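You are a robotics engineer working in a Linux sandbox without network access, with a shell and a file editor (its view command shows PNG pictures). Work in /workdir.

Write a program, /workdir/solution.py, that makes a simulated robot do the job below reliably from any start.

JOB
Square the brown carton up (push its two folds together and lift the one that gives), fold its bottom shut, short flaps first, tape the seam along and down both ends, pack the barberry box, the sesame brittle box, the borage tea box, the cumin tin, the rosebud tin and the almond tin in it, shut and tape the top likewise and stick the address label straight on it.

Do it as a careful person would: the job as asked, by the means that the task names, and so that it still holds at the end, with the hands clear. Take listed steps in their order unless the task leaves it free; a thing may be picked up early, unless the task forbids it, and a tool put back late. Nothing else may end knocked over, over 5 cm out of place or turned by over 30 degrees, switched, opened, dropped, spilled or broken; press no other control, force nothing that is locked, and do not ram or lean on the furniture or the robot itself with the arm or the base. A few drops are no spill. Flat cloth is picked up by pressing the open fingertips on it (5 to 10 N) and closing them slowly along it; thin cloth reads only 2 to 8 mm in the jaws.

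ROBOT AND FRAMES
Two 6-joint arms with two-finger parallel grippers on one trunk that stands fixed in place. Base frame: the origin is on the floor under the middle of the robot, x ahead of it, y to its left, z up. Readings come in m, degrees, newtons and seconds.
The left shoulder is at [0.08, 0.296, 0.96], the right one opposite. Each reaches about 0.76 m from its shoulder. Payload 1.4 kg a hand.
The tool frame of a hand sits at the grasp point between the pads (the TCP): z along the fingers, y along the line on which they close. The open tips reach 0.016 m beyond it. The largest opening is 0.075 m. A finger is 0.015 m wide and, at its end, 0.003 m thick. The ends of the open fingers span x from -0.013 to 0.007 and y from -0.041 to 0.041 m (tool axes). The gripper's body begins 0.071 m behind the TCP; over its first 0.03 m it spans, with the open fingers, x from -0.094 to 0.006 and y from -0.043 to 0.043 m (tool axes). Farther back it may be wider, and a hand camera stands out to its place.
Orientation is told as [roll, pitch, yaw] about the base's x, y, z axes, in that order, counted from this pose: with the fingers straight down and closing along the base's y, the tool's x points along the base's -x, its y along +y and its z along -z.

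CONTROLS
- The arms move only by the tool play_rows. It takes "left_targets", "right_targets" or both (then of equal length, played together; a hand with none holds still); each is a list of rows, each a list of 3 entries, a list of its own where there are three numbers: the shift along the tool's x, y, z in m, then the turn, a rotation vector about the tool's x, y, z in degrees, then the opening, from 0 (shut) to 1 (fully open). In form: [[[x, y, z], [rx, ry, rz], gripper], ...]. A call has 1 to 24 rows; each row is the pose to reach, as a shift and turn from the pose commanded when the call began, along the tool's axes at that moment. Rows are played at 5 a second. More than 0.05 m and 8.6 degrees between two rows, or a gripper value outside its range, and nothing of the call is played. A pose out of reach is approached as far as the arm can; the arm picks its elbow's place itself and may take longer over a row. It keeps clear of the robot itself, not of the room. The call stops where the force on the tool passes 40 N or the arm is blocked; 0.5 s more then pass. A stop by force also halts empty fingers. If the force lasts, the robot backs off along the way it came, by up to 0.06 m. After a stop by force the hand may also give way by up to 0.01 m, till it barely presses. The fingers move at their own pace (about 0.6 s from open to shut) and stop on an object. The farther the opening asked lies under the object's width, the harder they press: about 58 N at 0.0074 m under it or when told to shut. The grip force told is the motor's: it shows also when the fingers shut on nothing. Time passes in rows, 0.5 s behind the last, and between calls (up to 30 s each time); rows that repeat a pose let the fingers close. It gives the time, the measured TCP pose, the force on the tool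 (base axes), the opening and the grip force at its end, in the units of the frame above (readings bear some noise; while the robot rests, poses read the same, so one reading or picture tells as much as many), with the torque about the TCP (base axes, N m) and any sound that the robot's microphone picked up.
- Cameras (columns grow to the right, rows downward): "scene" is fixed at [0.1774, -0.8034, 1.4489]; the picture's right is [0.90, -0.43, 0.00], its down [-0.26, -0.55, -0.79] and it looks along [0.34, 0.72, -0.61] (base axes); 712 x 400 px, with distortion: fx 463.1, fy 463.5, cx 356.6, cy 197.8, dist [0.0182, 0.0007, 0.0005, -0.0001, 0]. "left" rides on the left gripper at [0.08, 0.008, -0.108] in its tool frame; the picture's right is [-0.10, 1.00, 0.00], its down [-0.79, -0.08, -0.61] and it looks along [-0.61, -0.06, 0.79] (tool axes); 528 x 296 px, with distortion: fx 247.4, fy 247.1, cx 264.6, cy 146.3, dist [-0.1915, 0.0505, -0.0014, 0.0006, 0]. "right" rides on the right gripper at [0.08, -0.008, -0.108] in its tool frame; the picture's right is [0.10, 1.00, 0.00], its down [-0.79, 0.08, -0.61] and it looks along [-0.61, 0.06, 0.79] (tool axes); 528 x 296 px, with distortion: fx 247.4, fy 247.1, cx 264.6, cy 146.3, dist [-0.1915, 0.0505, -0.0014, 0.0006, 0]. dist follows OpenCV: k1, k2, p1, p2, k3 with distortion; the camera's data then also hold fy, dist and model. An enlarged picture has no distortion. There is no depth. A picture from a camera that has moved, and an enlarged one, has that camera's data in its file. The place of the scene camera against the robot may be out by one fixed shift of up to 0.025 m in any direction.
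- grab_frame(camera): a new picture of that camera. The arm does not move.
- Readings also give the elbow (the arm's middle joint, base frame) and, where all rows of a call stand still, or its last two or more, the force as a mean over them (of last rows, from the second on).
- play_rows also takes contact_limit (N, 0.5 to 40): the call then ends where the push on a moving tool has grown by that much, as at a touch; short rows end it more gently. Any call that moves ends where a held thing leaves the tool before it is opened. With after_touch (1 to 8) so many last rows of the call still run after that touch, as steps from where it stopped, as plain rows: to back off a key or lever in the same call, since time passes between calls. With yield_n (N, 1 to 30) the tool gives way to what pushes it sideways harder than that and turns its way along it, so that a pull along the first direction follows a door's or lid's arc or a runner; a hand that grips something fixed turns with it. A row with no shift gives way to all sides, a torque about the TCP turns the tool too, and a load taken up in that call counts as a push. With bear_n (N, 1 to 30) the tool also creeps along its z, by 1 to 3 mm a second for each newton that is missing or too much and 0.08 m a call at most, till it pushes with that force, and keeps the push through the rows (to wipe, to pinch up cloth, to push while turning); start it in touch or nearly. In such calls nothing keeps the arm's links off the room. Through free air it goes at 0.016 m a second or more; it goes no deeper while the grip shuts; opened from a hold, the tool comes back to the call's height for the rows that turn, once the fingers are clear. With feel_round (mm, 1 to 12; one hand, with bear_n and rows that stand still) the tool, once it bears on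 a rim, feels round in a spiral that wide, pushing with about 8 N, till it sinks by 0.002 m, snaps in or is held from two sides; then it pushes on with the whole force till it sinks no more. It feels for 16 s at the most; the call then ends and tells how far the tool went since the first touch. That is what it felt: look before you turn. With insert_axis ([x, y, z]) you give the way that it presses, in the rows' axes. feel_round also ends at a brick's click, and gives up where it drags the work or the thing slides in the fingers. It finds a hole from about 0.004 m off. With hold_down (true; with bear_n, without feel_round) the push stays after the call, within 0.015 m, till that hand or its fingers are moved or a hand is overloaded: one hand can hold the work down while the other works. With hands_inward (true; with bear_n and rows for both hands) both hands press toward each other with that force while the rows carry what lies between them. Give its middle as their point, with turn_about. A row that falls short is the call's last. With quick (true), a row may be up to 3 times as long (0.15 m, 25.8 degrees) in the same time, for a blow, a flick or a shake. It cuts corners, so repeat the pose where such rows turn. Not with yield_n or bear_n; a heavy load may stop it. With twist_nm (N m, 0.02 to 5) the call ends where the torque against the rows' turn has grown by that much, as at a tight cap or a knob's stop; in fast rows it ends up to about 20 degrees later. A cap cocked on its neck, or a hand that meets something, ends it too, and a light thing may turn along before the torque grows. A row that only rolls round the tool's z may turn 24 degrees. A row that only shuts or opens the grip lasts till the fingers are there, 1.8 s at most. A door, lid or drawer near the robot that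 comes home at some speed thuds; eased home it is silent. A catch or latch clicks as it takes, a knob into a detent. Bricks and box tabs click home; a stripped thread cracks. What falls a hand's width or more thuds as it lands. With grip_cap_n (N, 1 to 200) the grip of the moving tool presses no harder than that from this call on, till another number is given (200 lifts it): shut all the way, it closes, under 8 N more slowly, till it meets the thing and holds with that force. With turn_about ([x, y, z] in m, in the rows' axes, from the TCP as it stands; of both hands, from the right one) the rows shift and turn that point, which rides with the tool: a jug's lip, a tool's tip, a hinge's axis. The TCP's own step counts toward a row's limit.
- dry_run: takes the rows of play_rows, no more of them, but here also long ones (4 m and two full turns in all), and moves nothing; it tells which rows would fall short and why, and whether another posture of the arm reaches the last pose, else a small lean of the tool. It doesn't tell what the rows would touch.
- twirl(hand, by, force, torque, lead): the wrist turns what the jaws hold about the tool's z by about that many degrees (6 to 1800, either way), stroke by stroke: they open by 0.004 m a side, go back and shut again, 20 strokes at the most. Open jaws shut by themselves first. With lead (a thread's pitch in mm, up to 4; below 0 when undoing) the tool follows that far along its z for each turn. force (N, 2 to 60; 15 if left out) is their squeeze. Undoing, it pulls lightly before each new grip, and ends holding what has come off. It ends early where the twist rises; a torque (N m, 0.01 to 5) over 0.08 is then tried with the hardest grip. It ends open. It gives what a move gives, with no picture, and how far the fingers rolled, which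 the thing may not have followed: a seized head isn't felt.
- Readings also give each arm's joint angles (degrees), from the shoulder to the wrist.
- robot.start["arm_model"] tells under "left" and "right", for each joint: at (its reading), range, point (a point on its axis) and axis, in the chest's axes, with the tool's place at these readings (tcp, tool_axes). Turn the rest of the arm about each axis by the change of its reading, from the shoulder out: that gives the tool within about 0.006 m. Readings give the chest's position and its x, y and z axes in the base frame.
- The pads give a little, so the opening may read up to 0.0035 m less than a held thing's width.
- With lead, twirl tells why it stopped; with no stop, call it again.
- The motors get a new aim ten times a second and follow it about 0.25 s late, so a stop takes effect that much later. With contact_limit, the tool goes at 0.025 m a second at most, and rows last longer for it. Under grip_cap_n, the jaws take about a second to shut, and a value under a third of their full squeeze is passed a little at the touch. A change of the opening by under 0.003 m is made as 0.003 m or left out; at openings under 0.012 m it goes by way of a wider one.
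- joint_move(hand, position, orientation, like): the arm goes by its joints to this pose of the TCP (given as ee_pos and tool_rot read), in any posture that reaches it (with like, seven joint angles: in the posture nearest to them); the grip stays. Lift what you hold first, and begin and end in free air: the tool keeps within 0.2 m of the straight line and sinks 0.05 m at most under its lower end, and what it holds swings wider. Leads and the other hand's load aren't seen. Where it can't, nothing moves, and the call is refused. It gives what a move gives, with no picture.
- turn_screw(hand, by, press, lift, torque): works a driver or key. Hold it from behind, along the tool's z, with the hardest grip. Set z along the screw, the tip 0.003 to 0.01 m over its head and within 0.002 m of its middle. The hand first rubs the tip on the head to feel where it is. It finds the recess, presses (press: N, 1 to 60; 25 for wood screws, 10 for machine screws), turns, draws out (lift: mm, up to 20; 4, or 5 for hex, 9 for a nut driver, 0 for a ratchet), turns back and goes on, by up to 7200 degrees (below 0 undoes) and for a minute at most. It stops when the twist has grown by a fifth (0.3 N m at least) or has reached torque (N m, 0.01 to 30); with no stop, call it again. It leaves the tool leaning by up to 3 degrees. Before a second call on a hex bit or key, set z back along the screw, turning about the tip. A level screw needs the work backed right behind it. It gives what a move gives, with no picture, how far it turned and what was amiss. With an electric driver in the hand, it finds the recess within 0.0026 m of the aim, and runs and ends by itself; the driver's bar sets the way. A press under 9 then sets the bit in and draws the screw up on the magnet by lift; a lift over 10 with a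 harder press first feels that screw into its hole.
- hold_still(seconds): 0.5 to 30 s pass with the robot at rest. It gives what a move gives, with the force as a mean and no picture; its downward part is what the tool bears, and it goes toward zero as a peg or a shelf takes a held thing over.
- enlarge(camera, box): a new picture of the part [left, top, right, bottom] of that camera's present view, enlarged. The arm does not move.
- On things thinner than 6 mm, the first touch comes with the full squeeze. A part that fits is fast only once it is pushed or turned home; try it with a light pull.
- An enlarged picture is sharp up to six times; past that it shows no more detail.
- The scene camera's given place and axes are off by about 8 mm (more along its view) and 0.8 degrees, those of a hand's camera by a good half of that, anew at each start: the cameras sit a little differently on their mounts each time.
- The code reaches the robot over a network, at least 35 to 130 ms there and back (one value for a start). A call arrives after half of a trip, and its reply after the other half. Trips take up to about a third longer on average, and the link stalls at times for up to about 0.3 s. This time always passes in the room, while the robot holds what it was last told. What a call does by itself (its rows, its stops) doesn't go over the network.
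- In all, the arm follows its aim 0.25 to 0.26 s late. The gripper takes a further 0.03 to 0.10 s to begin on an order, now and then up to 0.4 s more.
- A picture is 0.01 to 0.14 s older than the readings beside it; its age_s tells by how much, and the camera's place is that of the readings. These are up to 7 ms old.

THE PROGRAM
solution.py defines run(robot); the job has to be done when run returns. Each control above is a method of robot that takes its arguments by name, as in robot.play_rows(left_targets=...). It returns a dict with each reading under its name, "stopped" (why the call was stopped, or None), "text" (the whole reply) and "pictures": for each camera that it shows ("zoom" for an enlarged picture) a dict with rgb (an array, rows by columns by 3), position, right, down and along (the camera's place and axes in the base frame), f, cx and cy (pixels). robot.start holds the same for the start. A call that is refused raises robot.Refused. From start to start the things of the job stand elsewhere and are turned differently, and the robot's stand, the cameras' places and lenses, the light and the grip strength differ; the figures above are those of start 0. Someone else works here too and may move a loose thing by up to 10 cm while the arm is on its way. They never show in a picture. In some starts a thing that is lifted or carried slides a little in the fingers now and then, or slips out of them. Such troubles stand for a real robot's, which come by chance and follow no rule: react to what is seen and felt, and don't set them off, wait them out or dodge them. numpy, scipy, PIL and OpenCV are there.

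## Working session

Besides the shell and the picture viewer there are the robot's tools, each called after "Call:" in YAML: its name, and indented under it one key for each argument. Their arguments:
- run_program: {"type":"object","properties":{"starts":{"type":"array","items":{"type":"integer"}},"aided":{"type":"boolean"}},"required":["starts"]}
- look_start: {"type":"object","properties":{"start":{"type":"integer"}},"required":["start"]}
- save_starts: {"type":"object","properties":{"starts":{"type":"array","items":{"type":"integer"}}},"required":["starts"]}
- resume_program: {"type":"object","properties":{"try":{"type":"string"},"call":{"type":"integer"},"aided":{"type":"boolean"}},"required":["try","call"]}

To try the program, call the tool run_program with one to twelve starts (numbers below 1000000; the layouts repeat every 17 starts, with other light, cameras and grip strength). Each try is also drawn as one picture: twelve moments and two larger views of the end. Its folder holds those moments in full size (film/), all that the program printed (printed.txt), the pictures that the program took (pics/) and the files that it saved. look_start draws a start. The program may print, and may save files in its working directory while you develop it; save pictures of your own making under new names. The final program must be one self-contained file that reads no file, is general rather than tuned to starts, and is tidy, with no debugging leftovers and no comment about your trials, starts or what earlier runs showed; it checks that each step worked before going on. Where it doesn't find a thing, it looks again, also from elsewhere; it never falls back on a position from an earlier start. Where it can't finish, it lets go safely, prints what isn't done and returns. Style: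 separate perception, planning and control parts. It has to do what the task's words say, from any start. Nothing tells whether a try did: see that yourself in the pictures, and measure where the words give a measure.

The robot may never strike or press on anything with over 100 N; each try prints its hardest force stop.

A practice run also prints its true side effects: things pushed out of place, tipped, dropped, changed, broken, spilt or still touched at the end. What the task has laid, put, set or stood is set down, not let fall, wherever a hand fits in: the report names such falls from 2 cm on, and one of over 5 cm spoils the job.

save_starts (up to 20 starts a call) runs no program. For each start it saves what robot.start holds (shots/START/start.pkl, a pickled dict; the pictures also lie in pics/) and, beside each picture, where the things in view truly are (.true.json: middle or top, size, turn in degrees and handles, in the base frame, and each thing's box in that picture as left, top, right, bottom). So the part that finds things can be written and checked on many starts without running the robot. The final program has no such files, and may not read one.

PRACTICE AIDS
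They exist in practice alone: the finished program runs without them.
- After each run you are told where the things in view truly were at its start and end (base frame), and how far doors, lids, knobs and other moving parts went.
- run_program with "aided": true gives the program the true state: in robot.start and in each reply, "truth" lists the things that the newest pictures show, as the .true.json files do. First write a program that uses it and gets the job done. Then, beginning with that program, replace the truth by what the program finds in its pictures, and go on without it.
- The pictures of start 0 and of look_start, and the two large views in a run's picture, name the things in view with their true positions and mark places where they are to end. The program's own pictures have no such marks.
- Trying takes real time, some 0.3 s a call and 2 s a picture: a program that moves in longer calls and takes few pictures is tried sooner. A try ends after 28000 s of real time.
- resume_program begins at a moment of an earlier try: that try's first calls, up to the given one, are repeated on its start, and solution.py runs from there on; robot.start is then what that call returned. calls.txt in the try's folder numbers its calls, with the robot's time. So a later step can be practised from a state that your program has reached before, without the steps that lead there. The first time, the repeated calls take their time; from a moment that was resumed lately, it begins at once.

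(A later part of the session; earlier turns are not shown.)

```bash
cd /workdir; ls; ls dev src; wc -l src/*.py; cat dev/b.sh; cat dev/harness.py
```

```text
__pycache__
dev
pics
runs
shots
solution.py
src
start0
view
dev:
all.sh
b.sh
base0.py
bp.py
c1.py
c2.py
c3.py
cal0.py
cal1.py
cal2.py
cal3.py
cal4.py
cal5.py
col0.py
coll.py
ctl0.py
d1.py
e1.py
e2.py
e3.py
e4.py
fitb.py
fitb2.py
fitk.py
g1.py
g2.py
g3.py
g4.py
g5.py
geom0.py
harness.py
k0.py
k1.py
k2.py
l0.py
l1.py
l2.py
l3.py
lib.py
log.sh
mk.sh
mont.py
mv.py
off.py
p0.py
res.py
s1.py
s2.py
see0.py
show.py
t0.py
t1.py
t2.py
t_cal.py
t_survey.py
top.py
top2.py
w0.pkl
w1.pkl
w10.pkl
w11.pkl
w12.pkl
w13.pkl
w14.pkl
w15.pkl
w16.pkl
w2.pkl
w3.pkl
w4.pkl
w5.pkl
w6.pkl
w7.pkl
w8.pkl
w9.pkl
x_tour.py

src:
a_geom.py
b_things.py
c_see.py
d_plan.py
e_moves.py
f_control.py
g_eyes.py
  251 src/a_geom.py
  211 src/b_things.py
  446 src/c_see.py
  154 src/d_plan.py
   88 src/e_moves.py
  190 src/f_control.py
  185 src/g_eyes.py
 1525 total
#!/bin/bash
cd /workdir; cat src/*.py dev/harness.py "$@" > solution.py; python3 -m py_compile solution.py


# ---- development harness
import pickle, builtins, base64, zlib, traceback, time
np.set_printoptions(precision=4, suppress=True, linewidth=170)
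_log = open('log.txt', 'w')
TRUTH = {}
class Proxy:
    def __init__(s, robot): s._r = robot; s.Refused = robot.Refused; s.start = robot.start; s.clock = robot.start.get('clock', 0); s.note(s.start)
    def note(s, r):
        for t in r.pop('truth', []): TRUTH[t['name']] = t
        s.clock = r.get('clock', s.clock); return r
    def __getattr__(s, n): return lambda **k: s.note(getattr(s._r, n)(**k))
    def __reduce__(s): return (int, ())
ROBOT = None
def log(*a): builtins.print(f'[{ROBOT.clock:.0f}]', *a, file=_log, flush=True)
def mm(v): return np.round(np.asarray(v) * 1000, 1)
def dump(x, name):
    import io
    class P(pickle.Pickler):
        def persistent_id(s, o): return o.__name__ if isinstance(o, type) and globals().get(o.__name__) is o and o.__module__ == __name__ else None
    b = io.BytesIO(); P(b).dump(x); open(name, 'wb').write(b.getvalue())
def undump(data):
    import io
    class U(pickle.Unpickler):
        def persistent_load(s, n): return globals()[n]
    return U(io.BytesIO(data)).load()
def tname(n): return {GUN:'red tape gun','carton':'brown carton'}.get(n,n)
def errs(W,T,names=None):
    out=[]
    for n in names or (*GOODS,GUN,LABEL,'carton'):
        t=T.get(tname(n))
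        if n=='carton':
            if W.carton is None: out.append('carton MISSING'); continue
            p=W.carton.wall('front')[0]; y=heading(W.carton.u)-180
        elif n not in W.places: out.append(n[:4]+' MISSING'); continue
        else: P=W.places[n]; p=apply(P,(-.1425,.0515,0)) if n==GUN else P[:3,3]; y=heading(P[:3,0])-90*(n==LABEL)
        if t: out.append(f"{n[:4]} {mm(p-t['centre'])[0]:.0f},{mm(p-t['centre'])[1]:.0f}"+('' if 'tin' in n else f",{wrap(y-t['yaw'],180):.1f}d"))
    return ' | '.join(out)
def slim(E):
    v=E.overview; v.rgb=v.rgb[:0].reshape(0,v.rgb.shape[1],3); v.open=None; v.classes=0
```

```bash
cd /workdir; cat src/a_geom.py src/b_things.py
```

```text
import functools
import itertools
import math

import cv2
import numpy as np
from scipy import ndimage
from scipy.spatial import distance
from scipy.spatial.transform import Rotation

# ======================================================================================
# Geometry
# ======================================================================================

X, Y, Z = np.eye(3)
FINGERS_DOWN = np.diag([-1.0, 1.0, -1.0])
HANDS = ("left", "right")
SIDE = {"left": 1, "right": -1}
OTHER = {"left": "right", "right": "left"}


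def vec(*values):
    return np.array(values, float)


def cross(a, b):
    return vec(a[1] * b[2] - a[2] * b[1], a[2] * b[0] - a[0] * b[2], a[0] * b[1] - a[1] * b[0])


def unit(v):
    return np.asarray(v, float) / np.linalg.norm(v)


def sind(degrees):
    return math.sin(math.radians(degrees))


def cosd(degrees):
    return math.cos(math.radians(degrees))


def wrap(degrees, period=360.0):
    return (degrees + period / 2) % period - period / 2


def heading(v):
    return math.degrees(math.atan2(v[1], v[0]))


def level(degrees):
    return vec(cosd(degrees), sind(degrees), 0.0)


def turn(axis, degrees):
    return Rotation.from_rotvec(unit(axis) * math.radians(degrees)).as_matrix()


def turn_vector(matrix):
    """The rotation vector of a matrix, in degrees."""
    return Rotation.from_matrix(matrix[:3, :3]).as_rotvec(degrees=True)


def pose(position=(0.0, 0.0, 0.0), axes=np.eye(3)):
    result = np.eye(4)
    result[:3, :3], result[:3, 3] = axes, position
    return result


def inverse(p):
    return pose(-p[:3, :3].T @ p[:3, 3], p[:3, :3].T)


def apply(p, points):
    return np.asarray(points, float) @ p[:3, :3].T + p[:3, 3]


def shifted(p, shift):
    return pose(p[:3, 3] + shift, p[:3, :3])


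def turned_about(p, point, axis, degrees):
    r = turn(axis, degrees)
    return pose(point + r @ (p[:3, 3] - point), r @ p[:3, :3])


def blend(a, b, share):
    step = Rotation.from_rotvec(turn_vector(a[:3, :3].T @ b[:3, :3]) * share, degrees=True)
    return pose(a[:3, 3] + (b[:3, 3] - a[:3, 3]) * share, a[:3, :3] @ step.as_matrix())


def gap(a, b):
    """Distance and angle between two poses."""
    return np.linalg.norm(a[:3, 3] - b[:3, 3]), np.linalg.norm(turn_vector(a[:3, :3].T @ b[:3, :3]))


def tool_axes(along, camera_side):
    """Tool axes with the fingers along one direction and the camera toward another."""
    z = unit(along)
    x = unit(camera_side - z * (z @ camera_side))
    return np.column_stack([x, cross(z, x), z])


def from_angles(roll, pitch, yaw):
    return Rotation.from_euler("xyz", [roll, pitch, yaw], degrees=True).as_matrix() @ FINGERS_DOWN


def to_angles(axes):
    return Rotation.from_matrix(axes @ FINGERS_DOWN.T).as_euler("xyz", degrees=True)


def nudge(values):
    """A small shift (m) and turn (degrees) as a pose."""
    return pose(values[:3], Rotation.from_rotvec(values[3:], degrees=True).as_matrix())


def lying(x, y, degrees, z):
    return pose((x, y, z), turn(Z, degrees))


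def block(low, high):
    return np.array([(x, y, z) for x in (low[0], high[0]) for y in (low[1], high[1]) for z in (low[2], high[2])], float)


def drum(x, y, radius, low, high):
    return np.array([(x + radius * cosd(a), y + radius * sind(a), z) for a in range(0, 360, 15) for z in (low, high)])


def depth_inside(polygon, points):
    """How far points lie inside a convex polygon whose corners run anticlockwise."""
    edges = np.roll(polygon, -1, 0) - polygon
    normals = edges[:, ::-1] * vec(-1, 1) / (np.linalg.norm(edges, axis=1, keepdims=True) + 1e-12)
    return np.min(points @ normals.T - np.sum(polygon * normals, axis=1), axis=1)


def robust_fit(residuals, x, tolerance, weight=1.0, steps=3):
    """Gauss-Newton with outliers played down. x counts in standard deviations from what was expected."""
    misses = residuals(x)
    slopes = np.column_stack([(residuals(x + step) - misses) / 0.01 for step in np.eye(len(x)) * 0.01])
    for _ in range(steps):
        trust = weight / (1 + (misses / tolerance) ** 2)
        normal = slopes.T @ (slopes * trust[:, None]) + np.eye(len(x))
        x = x - np.linalg.solve(normal, slopes.T @ (trust * misses) + x)
        misses = residuals(x)
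    return x, np.sqrt(np.diag(np.linalg.inv(normal)))


# ======================================================================================
# The arms' kinematics: base yaw, shoulder, elbow, wrist pitch, wrist yaw, roll
# ======================================================================================

ARM_BASE = {"left": vec(0.06, 0.3, 0.96), "right": vec(0.06, -0.3, 0.96)}
SHOULDER_OUT, UPPER_ARM, FOREARM, FOREARM_BEND, WRIST_LINK = 0.02, 0.264, 0.2524, 13.77, 0.074
WRIST_TO_TCP = vec(0.044, 0.0, 0.1666)
JOINT_LOW = vec(-140, -88, 2, -88, -88, -118)
JOINT_HIGH = vec(140, 118, 175, 88, 88, 118)
MOTOR_GIVE = np.degrees(1 / vec(78, 78, 78, 11, 11, 10))  # degrees per N m
GEAR_GIVE = vec(0.03, 0.045, 0.02, 0.3, 0.3, 0.3)  # the same, hidden from the readings
GEAR_SAG = vec(0, 0.1, 0, 0.1, 0.13, 0.07)  # play that the weight takes up
GEAR_LAG = vec(0.11, 0.04, 0.03, 0.02, 0.05, 0.03)  # play that the last movement takes up
STAND_LEAN = -0.8
LINK_WEIGHTS = vec(9.8, 8.8, 4.4, 3.9, 7.4)


def joints_for(hand, p):
    """Joint angles for a tool pose, and the millimetres by which the arm could stretch further."""
    wrist = p[:3, 3] - p[:3, :3] @ WRIST_TO_TCP - ARM_BASE[hand]
    yaw = heading(wrist)
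    out, side = level(yaw), level(yaw + 90)
    z = p[:3, 2]
    swing = math.degrees(math.asin(max(-1.0, min(1.0, z @ side))))
    pitch = math.degrees(math.atan2(z @ out, z[2]))
    pitch += 360 * (pitch < -60)
    r = wrist @ out - SHOULDER_OUT - WRIST_LINK * sind(pitch)
    h = wrist[2] - WRIST_LINK * cosd(pitch)
    cosine = (r * r + h * h - UPPER_ARM ** 2 - FOREARM ** 2) / (2 * UPPER_ARM * FOREARM)
    bend = math.degrees(math.acos(max(-1.0, min(1.0, cosine))))
    shoulder = math.degrees(math.atan2(r, h) - math.atan2(FOREARM * sind(bend), UPPER_ARM + FOREARM * cosd(bend)))
    elbow = bend + FOREARM_BEND
    x0 = -sind(pitch) * Z + cosd(pitch) * out
    roll = math.degrees(math.atan2(cross(z, x0) @ p[:3, 0], x0 @ p[:3, 0]))
    q = vec(yaw, shoulder, elbow, pitch - shoulder - elbow, swing, roll)
    return q, (UPPER_ARM + FOREARM - math.hypot(r, h)) * 1000


def arm_frames(hand, q):
    """Shoulder, elbow, wrist pitch and wrist points, and the tool pose, for joint angles."""
    out, side = level(q[0]), level(q[0] + 90)

    def link(angle):
        return sind(angle) * out + cosd(angle) * Z

    pitch = q[1] + q[2] + q[3]
    shoulder = ARM_BASE[hand] + SHOULDER_OUT * out
    elbow = shoulder + UPPER_ARM * link(q[1])
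    knuckle = elbow + FOREARM * link(q[1] + q[2] - FOREARM_BEND)
    wrist = knuckle + WRIST_LINK * link(pitch)
    z = cosd(q[4]) * link(pitch) + sind(q[4]) * side
    x0 = link(pitch + 90)
    x = cosd(q[5]) * x0 + sind(q[5]) * cross(z, x0)
    axes = np.column_stack([x, cross(z, x), z])
    return np.array([shoulder, elbow, knuckle, wrist]), pose(wrist + axes @ WRIST_TO_TCP, axes)


def joint_torques(hand, q, loads):
    """Torques of (force, point) pairs about the joints, and the torques of the arm's own weight."""
    points, tool = arm_frames(hand, q)
    side = level(q[0] + 90)
    axes = np.array([Z, side, side, side, cross(unit(points[3] - points[2]), side), tool[:3, 2]])
    pivots = np.vstack([ARM_BASE[hand], points, points[3]])
    outer = sum((np.sum(np.cross(point - pivots, force) * axes, axis=1) for force, point in loads), np.zeros(6))
    centres = np.array([points[:2].mean(0), points[1:3].mean(0), points[3], points[3], apply(tool, (-0.035, 0, -0.085))])
    levers = np.cross(axes, Z)
    moments = levers @ centres.T - np.sum(levers * pivots, axis=1)[:, None]
    return outer, np.triu(moments, -1) @ LINK_WEIGHTS


class Arm:
    """Ties one arm's readings to where it truly is: joint offsets, camera mount and stand."""

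    SPREAD = vec(0.8, 0.5, 0.5, 3, 2, 1.5, 0.004, 0.004, 0.004, 0.5, 0.5, 0.5, 0.015, 0.008, 0.008, 0.5, 0.8)

    def __init__(self, hand, errors=np.zeros(17)):
        self.hand = hand
        errors = errors * self.SPREAD
        self.offsets, self.mount = errors[:6], nudge(errors[6:12])
        self.stand = pose(ARM_BASE[hand]) @ nudge(np.r_[errors[12:16], errors[16] + STAND_LEAN, 0]) @ pose(-ARM_BASE[hand])

    def give(self, q, loads=()):
        """How far the links yield beyond their readings while the tool exerts the loads."""
        outer, weight = joint_torques(self.hand, q, loads)
        return GEAR_GIVE * (weight - outer) + GEAR_SAG * np.tanh((weight - outer) / 0.1)

    def pose_at(self, q):
        return self.stand @ arm_frames(self.hand, q)[1]

    def joints(self, p):
        """The links' true angles for a true pose, and their distance from the limits."""
        q, stretch = joints_for(self.hand, inverse(self.stand) @ p)
        return q, min(self.margin(q), stretch)

    def margin(self, q):
        return min(np.min(q - self.offsets - JOINT_LOW), np.min(JOINT_HIGH - q + self.offsets))

    def reading(self, p, loads=()):
        """The joint readings at which the tool truly is at p."""
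        q = self.joints(p)[0]
        return q - self.offsets - self.give(q, loads)

    def order(self, p, loads=()):
        """The joint angles to order, so that the soft arm exerts the loads at p."""
        return self.reading(p, loads) + MOTOR_GIVE * joint_torques(self.hand, self.joints(p)[0], loads)[0]


# ======================================================================================
# The things of the job, as boxes and drums
# ======================================================================================

TABLE, TABLE_WIDTH, TABLE_DEPTH = 0.74, 1.295, 0.6


class Trouble(Exception):
    """A step did not turn out as it should."""


class Solid:
    """A box or an upright drum, with the colour that its outline is known by."""

    def __init__(self, place, half, colour=None, round_=False):
        self.place, self.half, self.colour, self.round = place, np.asarray(half, float), colour, round_

    def moved(self, p):
        return Solid(p @ self.place, self.half, self.colour, self.round)

    def corners(self, shrink=0.0):
        return apply(self.place, (UNIT_DRUM if self.round else UNIT_BLOCK) * (self.half - shrink))

    def hides(self, eye, points):
        """Whether the box round this solid lies between an eye and each point."""
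        into = inverse(self.place)
        start = apply(into, eye)
        crossings = (np.array([-self.half, self.half]) - start)[:, None] / (apply(into, points) - start + 1e-12)
        enter, leave = crossings.min(0).max(1), crossings.max(0).min(1)
        return (enter < leave + 0.02) & (enter < 0.99)


UNIT_BLOCK, UNIT_DRUM = block(-np.ones(3), np.ones(3)), drum(0, 0, 1, -1, 1)


def slab(low, high, colour=None):
    return Solid(pose(np.add(low, high) / 2), np.subtract(high, low) / 2, colour)


GOODS = {
    "barberry box": Solid(pose(), (0.042, 0.025, 0.018), "red"),
    "sesame brittle box": Solid(pose(), (0.045, 0.024, 0.015), "yellow"),
    "borage tea box": Solid(pose(), (0.036, 0.023, 0.02), "purple"),
    "cumin tin": Solid(pose(), (0.025, 0.025, 0.019), "green", True),
    "rosebud tin": Solid(pose(), (0.026, 0.026, 0.02), "pink", True),
    "almond tin": Solid(pose(), (0.027, 0.027, 0.02), "blue", True),
}

# The gun's frame: from its roller's middle, x away from the handle, y toward the roll.
GUN, LABEL = "tape gun", "address label"
GUN_HEIGHT, GUN_WEIGHT, GUN_MIDDLE = 0.03, 4.4, vec(-0.125, 0.045, 0)
ROLL = vec(-0.1064, 0.061, 0)
LABEL_HEIGHT = 0.075
FEEDER = slab((-0.033, -0.06, -LABEL_HEIGHT), (0.086, 0.06, -0.003))
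SHAPES = {name: [solid] for name, solid in GOODS.items()}
SHAPES[GUN] = [
    Solid(pose(ROLL + Z * 0.0235), (0.0376, 0.0376, 0.0025), "red", True),
    slab((-0.2975, 0.023, -0.018), (-0.1655, 0.045, 0.016), "red"),
    Solid(pose(ROLL - Z * 0.004), (0.0545, 0.0545, 0.025), None, True),
    slab((-0.03, -0.012, -0.03), (0.012, 0.028, 0.026)),
    slab((-0.17, -0.005, -0.03), (-0.03, 0.05, -0.024)),
]
SHAPES[LABEL] = [slab((-0.057, -0.038, -0.0005), (0.057, 0.038, 0.0005), "white"), FEEDER]


def solids_of(name, place):
    return [solid.moved(place) for solid in SHAPES[name]]


def middle_of(name, place):
    return apply(place, GUN_MIDDLE) if name == GUN else place[:3, 3]


class Carton:
    """A tube of four walls. Its frame: x to the back wall, y to the left wall, z to the end being worked on."""

    SIDES = ("left", "right", "front", "back")
    LENGTH, WIDTH, CARD, FLAP = 0.22, 0.15, 0.004, 0.076

    def __init__(self, place, shear=90.0, flaps=(0, 0, 0, 0), foot=0.0):
        self.place, self.shear, self.foot = place, shear, foot
        self.flaps = dict(zip(self.SIDES, flaps))
        self.v, self.u, self.up, self.centre = place[:3].T
        self.w = -self.u * cosd(shear) + self.v * sind(shear)

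    @classmethod
    def standing(cls, x, y, degrees, shear=90.0, flaps=(0, 0, 0, 0), foot=0.0):
        """On its lower flaps (foot 0) or on its shut end (foot 90), its length headed by degrees."""
        return cls(lying(x, y, degrees - 90, TABLE + (0.0525 if foot else 0.1265)), shear, flaps, foot)

    @classmethod
    def on_side(cls, x, y, degrees, shear):
        """Lying on the front wall, whose middle is at x, y, with the bottom flaps toward the robot."""
        u = level(degrees)
        centre = vec(x, y, TABLE + cls.CARD) + (Z * sind(shear) - u * cosd(shear)) * cls.WIDTH / 2
        return cls(pose(centre, np.column_stack([Z, u, cross(Z, u)])), shear)

    def but(self, place=None, shear=None, **flaps):
        flaps = {**self.flaps, **flaps}
        return Carton(self.place if place is None else place, shear or self.shear, [flaps[s] for s in self.SIDES], self.foot)

    def wall(self, side):
        """A wall's middle, its outward normal, its half width and its half height."""
        sign = 1 if side in ("left", "back") else -1
        if side in HANDS:
            outward, middle, sizes = sign * cross(self.up, self.w), sign * self.u * self.LENGTH / 2, (self.WIDTH / 2, 0.047)
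        else:
            outward, middle, sizes = sign * self.v, sign * self.w * self.WIDTH / 2, (self.LENGTH / 2, 0.0505)
        return (self.centre + middle + outward * self.CARD / 2, outward, *sizes)

    def on_flap(self, side, angle, reach):
        """A point in the middle of an upper flap folded by angle, and that flap's outward normal."""
        middle, outward, _, height = self.wall(side)
        along = self.up * cosd(angle) - outward * sind(angle)
        return middle + self.up * height + along * reach, outward * cosd(angle) + self.up * sind(angle)

    def lid(self):
        """The middle of the upper end's surface when it is shut."""
        return self.centre + self.up * 0.0525

    def solids(self):
        def plate(middle, along, normal, width, length):
            return Solid(pose(middle, np.column_stack([cross(along, normal), along, normal])), (width, length, self.CARD / 2), "brown")

        result = []
        for side in self.SIDES:
            middle, outward, width, height = self.wall(side)
            result.append(plate(middle, self.up, outward, width + 0.001, height))
            for up, angle in ((self.up, self.flaps[side]), (-self.up, self.foot)):
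                along = up * cosd(angle) - outward * sind(angle)
                normal = outward * cosd(angle) + up * sind(angle)
                result.append(plate(middle + up * height + along * self.FLAP / 2, along, normal, width - 0.003, self.FLAP / 2))
        return result


class World:
    """What is known of the table and the things on it."""

    def __init__(self):
        self.places = {}
        self.carton = None
        self.outline = None
        self.fixed = [slab((0.15, -1, 0), (1.2, 1, TABLE + 0.08)), slab((0.62, -0.4, 0), (1.2, 0.5, 1.08))]

    def solids(self, *without):
        loose = [s for name, place in self.places.items() if name not in without for s in solids_of(name, place)]
        return self.fixed + loose + (self.carton.solids() if self.carton and "carton" not in without else [])

    def room_on_table(self, points):
        return depth_inside(self.outline, np.atleast_2d(points)[:, :2]).min()


def hand_parts(width):
    """The corners of a hand's convex parts in the tool frame, for an opening in metres."""
    profile = [(-8, 2, 16), (6, 2, 16), (-40, 16, -24), (-62, 22, -39), (-95, 23, -50), (6, 23, -45), (-95, 23, -62), (6, 23, -62)]
    fingers = [np.array([(x, side * (width * 500 + y * outer), z) for x, y, z in profile for outer in (0, 1)]) / 1000
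               for side in (-1, 1)]
    return fingers + [block((-0.095, -0.043, -0.085), (0.008, 0.043, -0.06))]


def box_skin(low, high, step):
    axes = [np.linspace(a, b, max(2, round((b - a) / step) + 1)) for a, b in zip(low, high)]
    points = np.stack(np.meshgrid(*axes), -1).reshape(-1, 3)
    points = points[np.any((points == low) | (points == high), axis=1)]
    return np.column_stack([points, np.zeros(len(points))])


@functools.lru_cache(None)
def hand_balls(millimetres):
    """A hand as rows of (x, y, z, radius) in the tool frame, for an opening."""
    rows = []
    for z in np.linspace(16, -60, 11):
        rear, thick = np.interp(-z, [-16, 24, 39, 50], [-8, -40, -62, -95]), min(23, 2 + 21 * (16 - z) / 61)
        rows += [(x, side * (millimetres / 2 + t), z, 0) for x in np.linspace(rear, 6, max(2, int((6 - rear) / 14) + 1))
                 for side in (-1, 1) for t in (0, thick)]
    motor = [(-44, 0, z, 28) for z in (-100, -120, -140)]
    camera = [(x, 0, -120, 6) for x in range(-10, 80, 12)] + [(92, 0, -115, 18)]
    return np.vstack([rows, box_skin((-95, -41, -85), (6, 41, -62), 16), motor, camera]) / 1000


WRIST_BALLS = np.array([(-76, 0, 7, 31), (-75, 0, -58, 24), (0, 0, 0, 30), (0, 20, -74, 33), (0, -20, -74, 33)]) / 1000
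LINK_BALLS = 16


def put(p, balls):
    return np.column_stack([apply(p, balls[:, :3]), balls[:, 3]])


def balls_of(solids):
    rows = []
    for solid in solids:
        if solid.round:
            skin = np.column_stack([np.vstack([UNIT_DRUM, UNIT_DRUM[::2] * (1, 1, 0)]) * solid.half, np.zeros(72)])
        else:
            skin = box_skin(-solid.half, solid.half, 0.018)
        rows.append(put(solid.place, skin))
    return np.vstack(rows)


def arm_balls(arm, q, width, carried=None):
    """A whole arm as balls; the last LINK_BALLS rows are its upper arm and forearm."""
    points, tool = arm_frames(arm.hand, q)
    link, side = unit(points[3] - points[2]), level(q[0] + 90)
    hand = hand_balls(round(width * 200) * 5)
    shares = np.linspace(0, 0.92, LINK_BALLS // 2)[:, None]
    links = [np.column_stack([points[k] + (points[k + 1] - points[k]) * shares, shares * 0 + radius])
             for k, radius in enumerate((0.042, 0.033))]
    return put(arm.stand, np.vstack([put(tool, hand if carried is None else np.vstack([carried, hand])),
                                     put(pose(points[3], np.column_stack([cross(side, link), side, link])), WRIST_BALLS), *links]))
```

```bash
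cd /workdir; cat src/d_plan.py src/e_moves.py src/f_control.py
```

```text
# ======================================================================================
# Planning: clearance, routes through free air, places to look from
# ======================================================================================

BODY = [slab((-0.2, -0.45, 0), (0.172, 0.45, 0.89))] + [
    Solid(pose(base), (0.07, 0.07, 0.07), round_=True) for base in ARM_BASE.values()]
JOINT_REACH = np.radians(vec(0.55, 0.55, 0.42, 0.26, 0.2, 0.14))  # metres of movement per degree, at the most
CAMERA_IN_TOOL = vec(0.08, 0, -0.108)


class Obstacles:
    def __init__(self, solids):
        into = np.array([inverse(s.place) for s in solids])
        self.turns, self.shifts = into[:, :3, :3].transpose(0, 2, 1), into[:, None, :3, 3]
        self.halves, self.round = np.array([s.half for s in solids])[:, None], np.array([s.round for s in solids])

    def distance(self, balls):
        local = np.abs(balls[:, :3] @ self.turns + self.shifts)
        local[self.round, :, 0] = np.hypot(local[self.round, :, 0], local[self.round, :, 1])
        local[self.round, :, 1] = 0
        beyond = local - self.halves
        return np.min(np.sqrt(np.sum(np.maximum(beyond, 0) ** 2, axis=2)) + np.minimum(beyond.max(2), 0) - balls[:, 3])


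BODY_OBSTACLES = Obstacles(BODY)


def balls_apart(a, b):
    return np.min(distance.cdist(a[:, :3], b[:, :3]) - a[:, 3:] - b[:, 3])


class Space:
    """The room that one arm has among the things, the robot's body and the other arm."""

    def __init__(self, arm, width, solids, other, carried=None):
        self.arm, self.width, self.other, self.carried = arm, width, other, carried
        self.obstacles = Obstacles(solids)

    def clearance(self, q):
        balls = arm_balls(self.arm, q, self.width, self.carried)
        least = min(self.obstacles.distance(balls), BODY_OBSTACLES.distance(balls[:-LINK_BALLS]))
        return least if self.other is None else min(least, balls_apart(balls, self.other) - 0.005)

    def ease(self, poses, enough=0.02):
        """How comfortably the tool takes these poses: 1 is ample, under 0 is not at all."""
        joints = [self.arm.joints(p) for p in poses]
        least = min(1.0, min(margin - 1 for _, margin in joints) / 10)
        return least if least < 0 else min(least, min(self.clearance(q) for q, _ in joints) / enough)

    def route(self, start, goal, wanted=0.025):
        """Joint angles to pass through, or None."""
        ends = [(q, min(wanted, self.clearance(q)) - 0.003) for q in (start, goal)]

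        def span(a, b):
            return np.abs(a - b) @ JOINT_REACH

        def advance(a, b):
            """The farthest free point from a toward b."""
            length, gone, reached = span(a, b), 0.0, a
            while True:
                q = a + (b - a) * min(1.0, gone / max(length, 1e-9))
                spare = self.clearance(q) - min(wanted, *[least + 0.12 * span(q, end) for end, least in ends])
                if spare < 0:
                    return reached
                if gone >= length:
                    return b
                reached, gone = q, gone + spare + 0.008

        if advance(start, goal) is goal:
            return [goal]
        random = np.random.default_rng(0)
        low, high = JOINT_LOW + self.arm.offsets + 4, JOINT_HIGH + self.arm.offsets - 4
        trees = [[(start, None)], [(goal, None)]]
        for attempt in range(1500):
            ours, theirs = trees[attempt % 2], trees[1 - attempt % 2]
            around = ours[random.integers(len(ours))][0]
            target = np.clip(around + random.normal(size=6) * vec(20, 20, 20, 25, 25, 25) * random.uniform(0.2, 1.5), low, high)
            if target[2] < 25:
                continue
            near = min(ours, key=lambda node: span(node[0], target))
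            q = advance(near[0], target)
            if span(q, near[0]) < 0.015:
                continue
            ours.append((q, near))
            near = min(theirs, key=lambda node: span(node[0], q))
            if advance(near[0], q) is q:
                path = branch(ours[-1])[::-1] + branch(near)
                return shortened(path[::-1] if attempt % 2 else path, advance)[1:]
        return None


def branch(node):
    return [] if node is None else [node[0]] + branch(node[1])


def shortened(path, advance):
    result, k = [path[0]], 0
    while k < len(path) - 1:
        k = next((j for j in range(len(path) - 1, k + 1, -1) if advance(path[k], path[j]) is path[j]), k + 1)
        result.append(path[k])
    return result


def best_of(options, score, what):
    """The option with the highest score, which has to be positive."""
    top, choice = max(((score(option), option) for option in options), key=lambda pair: pair[0], default=(0, None))
    if top <= 0:
        raise Trouble(f"there is no room for {what}")
    return choice


def relaxed(arm, p, wanted=5):
    """The pose, pitched forward about its TCP as far as the wrist needs."""
    side = level(arm.joints(p)[0][0] + 90)
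    for degrees in range(0, 60, 3):
        pitched = turned_about(p, p[:3, 3], side, -degrees)
        if arm.joints(pitched)[1] >= wanted:
            return pitched
    return p


def backed(p, by):
    return shifted(p, -p[:3, 2] * by)


def at_tips(point, axes):
    """The tool pose with the fingertips at a point."""
    return pose(point - axes[:, 2] * 0.016, axes)


def tips_of(p):
    return p[:3, 3] + p[:3, 2] * 0.016


def camera_on(target, sight, range_, roll):
    """The tool pose whose camera sees a target along a line of sight, just past the fingers."""
    axes = tool_axes(sight, level(heading(sight) + 90) * sind(roll) - Z * cosd(roll) - level(heading(sight)) * cosd(roll)) @ turn(Y, 19)
    return pose(target - unit(sight) * range_ - axes @ CAMERA_IN_TOOL, axes)


def viewpoint(space, target, range_, bearing, dip):
    """A free pose to look at a target from, as near as can be to the given bearing and dip."""
    options = []
    for db, dd, dr, roll in itertools.product(range(-60, 61, 15), range(-30, 31, 10), (0, -0.05, 0.05), range(-90, 91, 45)):
        if 10 <= dip + dd < 90:
            cost = abs(db) / 30 * cosd(dip) + abs(db) / 200 + abs(dd) / 20 + abs(dr) * 12 + abs(roll) / 200
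            options.append((cost, level(bearing + db) * cosd(dip + dd) - Z * sind(dip + dd), range_ + dr, roll))
    for _, sight, far, roll in sorted(options, key=lambda option: option[0]):
        p = camera_on(target, sight, far, roll)
        if space.ease([p], 0.05) > 0.5:
            return p
    raise Trouble("there is no place to look from")


# ======================================================================================
# Planning: the hands' poses for each piece of work
# ======================================================================================

def leaning(camera_side, *leans):
    """Fingers down, then the hand's top tipped toward each (direction, degrees) in turn."""
    axes = tool_axes(-Z, camera_side)
    for direction, degrees in leans:
        axes = turn(cross(Z, direction), degrees) @ axes
    return axes


def between(a, b, count):
    """The shares of the way from a to b, without a itself."""
    return [a + (b - a) * (k + 1) / count for k in range(count)]


# Boxes and tins

def good_grip(name, spin, tilt, offset=0.0, depth=0.024):
    """A tool pose in a good's frame; a positive tilt raises the camera's side."""
    side = level(spin)
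    return at_tips(side * offset + Z * (GOODS[name].half[2] - depth), leaning(side, (-side, tilt)))


def spins_of(name):
    return range(0, 360, 20 if GOODS[name].round else 180)


def width_of(name):
    return 2 * GOODS[name].half[1] if name in GOODS else 0.022


def way_in(arm, p, by=0.075):
    """Poses from clear above a grip down to it."""
    return [relaxed(arm, shifted(backed(p, by * 0.4), Z * by * 0.6)), relaxed(arm, shifted(backed(p, by * 0.2), Z * by * 0.3), 2), p]


# The flat carton

def fold_pushers(carton, leans, pitches, angle=0.0, spare=0.0):
    """Shut hands at the two folds of a carton on its side, opened by an angle."""
    u, front = carton.u, vec(*carton.wall("front")[0][:2], TABLE)
    points = {"left": front + u * (0.115 + spare) + Z * 0.005,
              "right": front - u * (0.115 + spare + Carton.WIDTH * cosd(angle)) + Z * max(0.008, Carton.WIDTH * sind(angle) + 0.003)}
    return {hand: at_tips(points[hand], leaning(carton.up, (carton.up, pitches[hand]), (SIDE[hand] * u, leans[hand]))) for hand in HANDS}


def lifting_grip(carton, dip):
    """The right hand on the upper bottom flap of a carton on its side."""
    away = -carton.up
    axes = tool_axes((away * cosd(dip) - Z * sind(dip)) * cosd(30) + carton.u * sind(30), -carton.u)
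    return pose(carton.on_flap("back", 0, 0.042)[0] - Z * 0.012, axes)


def standing_up(carton):
    """The way of the lifting grip that stands the tube on its other end."""
    away, start = -carton.up, lifting_grip(carton, 28)[:3, 3]
    return [pose(vec(*start[:2], TABLE + z) + away * far, lifting_grip(carton, dip)[:3, :3])
            for far, z, dip in ((0, 0.195, 60), (0, 0.245, 85), (0.05, 0.25, 92), (0.1, 0.25, 92), (0.135, 0.238, 90), (0.13, 0.234, 90))]


# Flaps

def short_pinch(carton, hand):
    """A hand with its fingers round the short flap on its own side."""
    return pose(carton.on_flap(hand, 0, 0.066)[0] - carton.w * 0.008, leaning(-carton.w, (-carton.w, 32)))


def on_outer_face(carton, side, angle, reach, along, axes, width):
    """The pose whose outer fingertip is on a flap's outer face, that point, and the face's normal."""
    point, normal = carton.on_flap(side, angle, reach)
    point = point + along + normal * Carton.CARD / 2
    outer = axes[:, 1] * np.sign(axes[:, 1] @ carton.wall(side)[1])
    return at_tips(point - outer * max(width / 2, 0.002), axes), point, normal


def short_fold(carton, hand, angle, width):
    lean, pitch = np.interp(angle, (0, 12, 30, 70, 130), (0, -5, 8, 14, 8)), np.interp(angle, (20, 80), (32, 21))
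    return on_outer_face(carton, hand, angle, 0.053, 0, leaning(-carton.v, (-carton.v, pitch), (SIDE[hand] * carton.u, lean)), width)


def back_hold(carton, angle=0, lean=0, width=0.0, pitch=50):
    """The left hand on the left end of the back flap."""
    axes = leaning(carton.u, (carton.u, pitch), (carton.v, lean))
    return on_outer_face(carton, "back", angle, 0.051, carton.u * 0.085, axes, width)


# ======================================================================================
# Control: the two hands, in true poses and wanted forces
# ======================================================================================

FULL_OPENING = 0.075
PARKED = {hand: vec(SIDE[hand] * 50, -20, 110, 60, 0, 0) for hand in HANDS}


class Aim:
    """A true tool pose, and a force to exert there (at the fingertips, unless a point is given)."""

    def __init__(self, p, force=(0, 0, 0), point=None):
        self.pose, self.force, self.point = p, np.asarray(force, float), tips_of(p) if point is None else point


class Held:
    """A thing in a hand: its place in the tool frame, and its weight."""

    def __init__(self, name, place, weight=0.0, middle=(0, 0, 0)):
        self.name, self.place, self.weight, self.middle = name, place, weight, apply(place, middle)
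        self.balls = balls_of(solids_of(name, place))


class Hands:
    def __init__(self, robot, world):
        self.robot, self.world = robot, world
        self.arms = {hand: Arm(hand) for hand in HANDS}
        self.held = dict.fromkeys(HANDS)
        self.grip = dict.fromkeys(HANDS, 1.0)
        self.trim = {hand: np.zeros(6) for hand in HANDS}
        self.sense = {hand: np.zeros(6) for hand in HANDS}
        self.ordered, self.aims, self.angles, self.sounds = {}, {}, {}, []
        self.take(robot.start)

    # Readings

    def take(self, reply):
        self.reply = {key: value for key, value in reply.items() if key != "pictures"}
        self.sounds += [line for line in reply.get("text", "").splitlines() if line.startswith("heard")]
        for hand in HANDS:
            q = joints_for(hand, self.read_pose(hand))[0]
            change = q - self.angles.get(hand, q)
            self.sense[hand] = np.where(np.abs(change) > 0.3, np.sign(change), self.sense[hand])
            self.angles[hand] = q

    def read_pose(self, hand):
        return pose(self.reply[hand + "_ee_pos"], from_angles(*self.reply[hand + "_tool_rot"]))

    def slack(self, hand):
        """How far the links are from their readings, but for the fixed offsets."""
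        loads = self.loads(hand, self.aims[hand]) if hand in self.aims else ()
        return self.arms[hand].give(self.angles[hand] + self.arms[hand].offsets, loads) - GEAR_LAG * self.sense[hand]

    def joints(self, hand):
        return self.angles[hand] + self.arms[hand].offsets + self.slack(hand)

    def pose(self, hand):
        return self.arms[hand].pose_at(self.joints(hand))

    def width(self, hand):
        return self.reply[hand + "_grip_width"]

    def loads(self, hand, aim):
        held = self.held[hand]
        return [(aim.force, aim.point)] + ([(Z * held.weight, apply(aim.pose, held.middle))] if held else [])

    def balls(self, hand):
        return arm_balls(self.arms[hand], self.joints(hand), self.width(hand), self.held[hand] and self.held[hand].balls)

    def space(self, hand, *without, width=None, alone=False):
        width = self.width(hand) if width is None else width
        other = None if alone else self.balls(OTHER[hand])
        return Space(self.arms[hand], width, self.world.solids(*without), other, self.held[hand] and self.held[hand].balls)

    # Movements

    def resync(self, hand):
        """Order the hand to where it is, so that the ordered pose is known again."""
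        here = self.read_pose(hand)
        self.ordered[hand], self.trim[hand] = here, np.zeros(6)
        self.aims[hand] = Aim(self.pose(hand))
        try:
            self.take(self.robot.joint_move(hand=hand, position=here[:3, 3].tolist(), orientation=to_angles(here[:3, :3]).tolist()))
        except self.robot.Refused:
            pass

    def play(self, rows, grips=None, **options):
        """Play ordered poses, given as one list for each hand that moves."""
        self.grip.update(grips or {})
        count = max(map(len, rows.values()))
        rows = {hand: poses + poses[-1:] * (count - len(poses)) for hand, poses in rows.items()}
        for first in range(0, count, 24):
            targets = {}
            for hand, poses in rows.items():
                steps = [inverse(self.ordered[hand]) @ p for p in poses[first:first + 24]]
                targets[hand + "_targets"] = [[s[:3, 3].tolist(), turn_vector(s).tolist(), float(self.grip[hand])] for s in steps]
            try:
                self.take(self.robot.play_rows(**targets, **options))
            except self.robot.Refused as refusal:
                raise Trouble(f"a move was refused ({refusal})") from None
            reason = self.reply["stopped"] or next((line for line in self.reply["text"].splitlines() if "short" in line), None)
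            if reason:
                for hand in rows:
                    self.resync(hand)
                raise Trouble(f"a move ended early ({reason})")
            self.ordered.update({hand: poses[first:first + 24][-1] for hand, poses in rows.items()})

    def order(self, hand, aim):
        q = self.arms[hand].order(aim.pose, self.loads(hand, aim)) + self.trim[hand]
        within = np.clip(q, JOINT_LOW + 0.7, JOINT_HIGH - 0.7)
        if np.abs(q - within).max() > 5 or self.arms[hand].joints(aim.pose)[1] < -5:
            raise Trouble(f"the {hand} hand cannot reach where it is needed")
        return arm_frames(hand, within)[1]

    def move(self, step=0.02, grips=None, options=None, **paths):
        """Take each named hand straight through its poses or aims; lists of one length keep in step."""
        paths = {hand: [a if isinstance(a, Aim) else Aim(a) for a in (way if isinstance(way, list) else [way])]
                 for hand, way in paths.items()}
        count = max(map(len, paths.values()))
        orders = {hand: [self.ordered[hand]] + [self.order(hand, aim) for aim in way + way[-1:] * (count - len(way))]
                  for hand, way in paths.items()}
        rows = {hand: [] for hand in paths}
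        for k in range(count):
            gaps = [gap(way[k], way[k + 1]) for way in orders.values()]
            parts = max(1, *[math.ceil(max(far / step, angle / min(7.5, 500 * step))) for far, angle in gaps])
            for hand, way in orders.items():
                rows[hand] += [within_limits(hand, blend(way[k], way[k + 1], (n + 1) / parts)) for n in range(parts)]
        self.aims.update({hand: way[-1] for hand, way in paths.items()})
        self.play(rows, grips, **(options or {}))

    def settle(self, *hands, within=0.0012):
        """Make up for the joints' friction at the present aims, in free air."""
        for _ in range(3):
            off = [hand for hand in hands if np.linalg.norm(self.lag(hand)) > within]
            if not off:
                break
            for hand in off:
                self.trim[hand] += 0.8 * (self.arms[hand].joints(self.aims[hand].pose)[0] - self.joints(hand))
            self.move(**{hand: self.aims[hand] for hand in off})

    def lag(self, hand):
        """From the point of the present aim as it is to where it should be."""
        aim = self.aims[hand]
        return aim.point - apply(self.pose(hand) @ inverse(aim.pose), aim.point)

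    def set_grip(self, squeeze=None, **widths):
        """Open or shut to widths in metres; squeeze caps the grip force."""
        rows = {hand: [self.ordered[hand]] for hand in widths}
        self.play(rows, {hand: min(1.0, width / FULL_OPENING) for hand, width in widths.items()},
                  **({"grip_cap_n": squeeze} if squeeze else {}))
        if squeeze:
            self.play({hand: poses * 3 for hand, poses in rows.items()})

    def travel(self, hand, goal, width=None):
        """Go through free air to a pose or to joint angles, and open to a width on the way."""
        arm = self.arms[hand]
        start, goal = self.joints(hand), goal if goal.ndim == 1 else arm.joints(goal)[0]
        space = self.space(hand, width=max(self.width(hand), width or 0))
        route = space.route(start, goal) or space.route(start, goal, 0.012)
        if route is None:
            raise Trouble(f"the {hand} arm finds no way")
        self.trim[hand], rows = np.zeros(6), [self.ordered[hand]]
        for q in route:
            fine = [self.order(hand, Aim(arm.pose_at(start + (q - start) * share)))
                    for share in np.linspace(0, 1, 3 + int(np.abs(q - start) @ JOINT_REACH / 0.01))]
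            for p, following in zip(fine, fine[1:]):
                far, angle = gap(rows[-1], following)
                if far > (0.025 if self.held[hand] else 0.04) or angle > 7:
                    rows += spaced(rows[-1], p)
            rows += spaced(rows[-1], fine[-1]) + [fine[-1]]
            start = q
        self.aims[hand] = Aim(arm.pose_at(goal))
        self.play({hand: rows[1:]}, None if width is None else {hand: min(1.0, width / FULL_OPENING)})

    def park(self, *hands):
        for hand in hands:
            if np.abs(self.joints(hand) - PARKED[hand]).max() > 3:
                self.travel(hand, PARKED[hand])


def spaced(a, b):
    far, angle = gap(a, b)
    parts = max(1, math.ceil(max(far / 0.045, angle / 8)))
    return [blend(a, b, (n + 1) / parts) for n in range(parts)]


def within_limits(hand, p):
    return arm_frames(hand, np.clip(joints_for(hand, p)[0], JOINT_LOW + 0.7, JOINT_HIGH - 0.7))[1]
```

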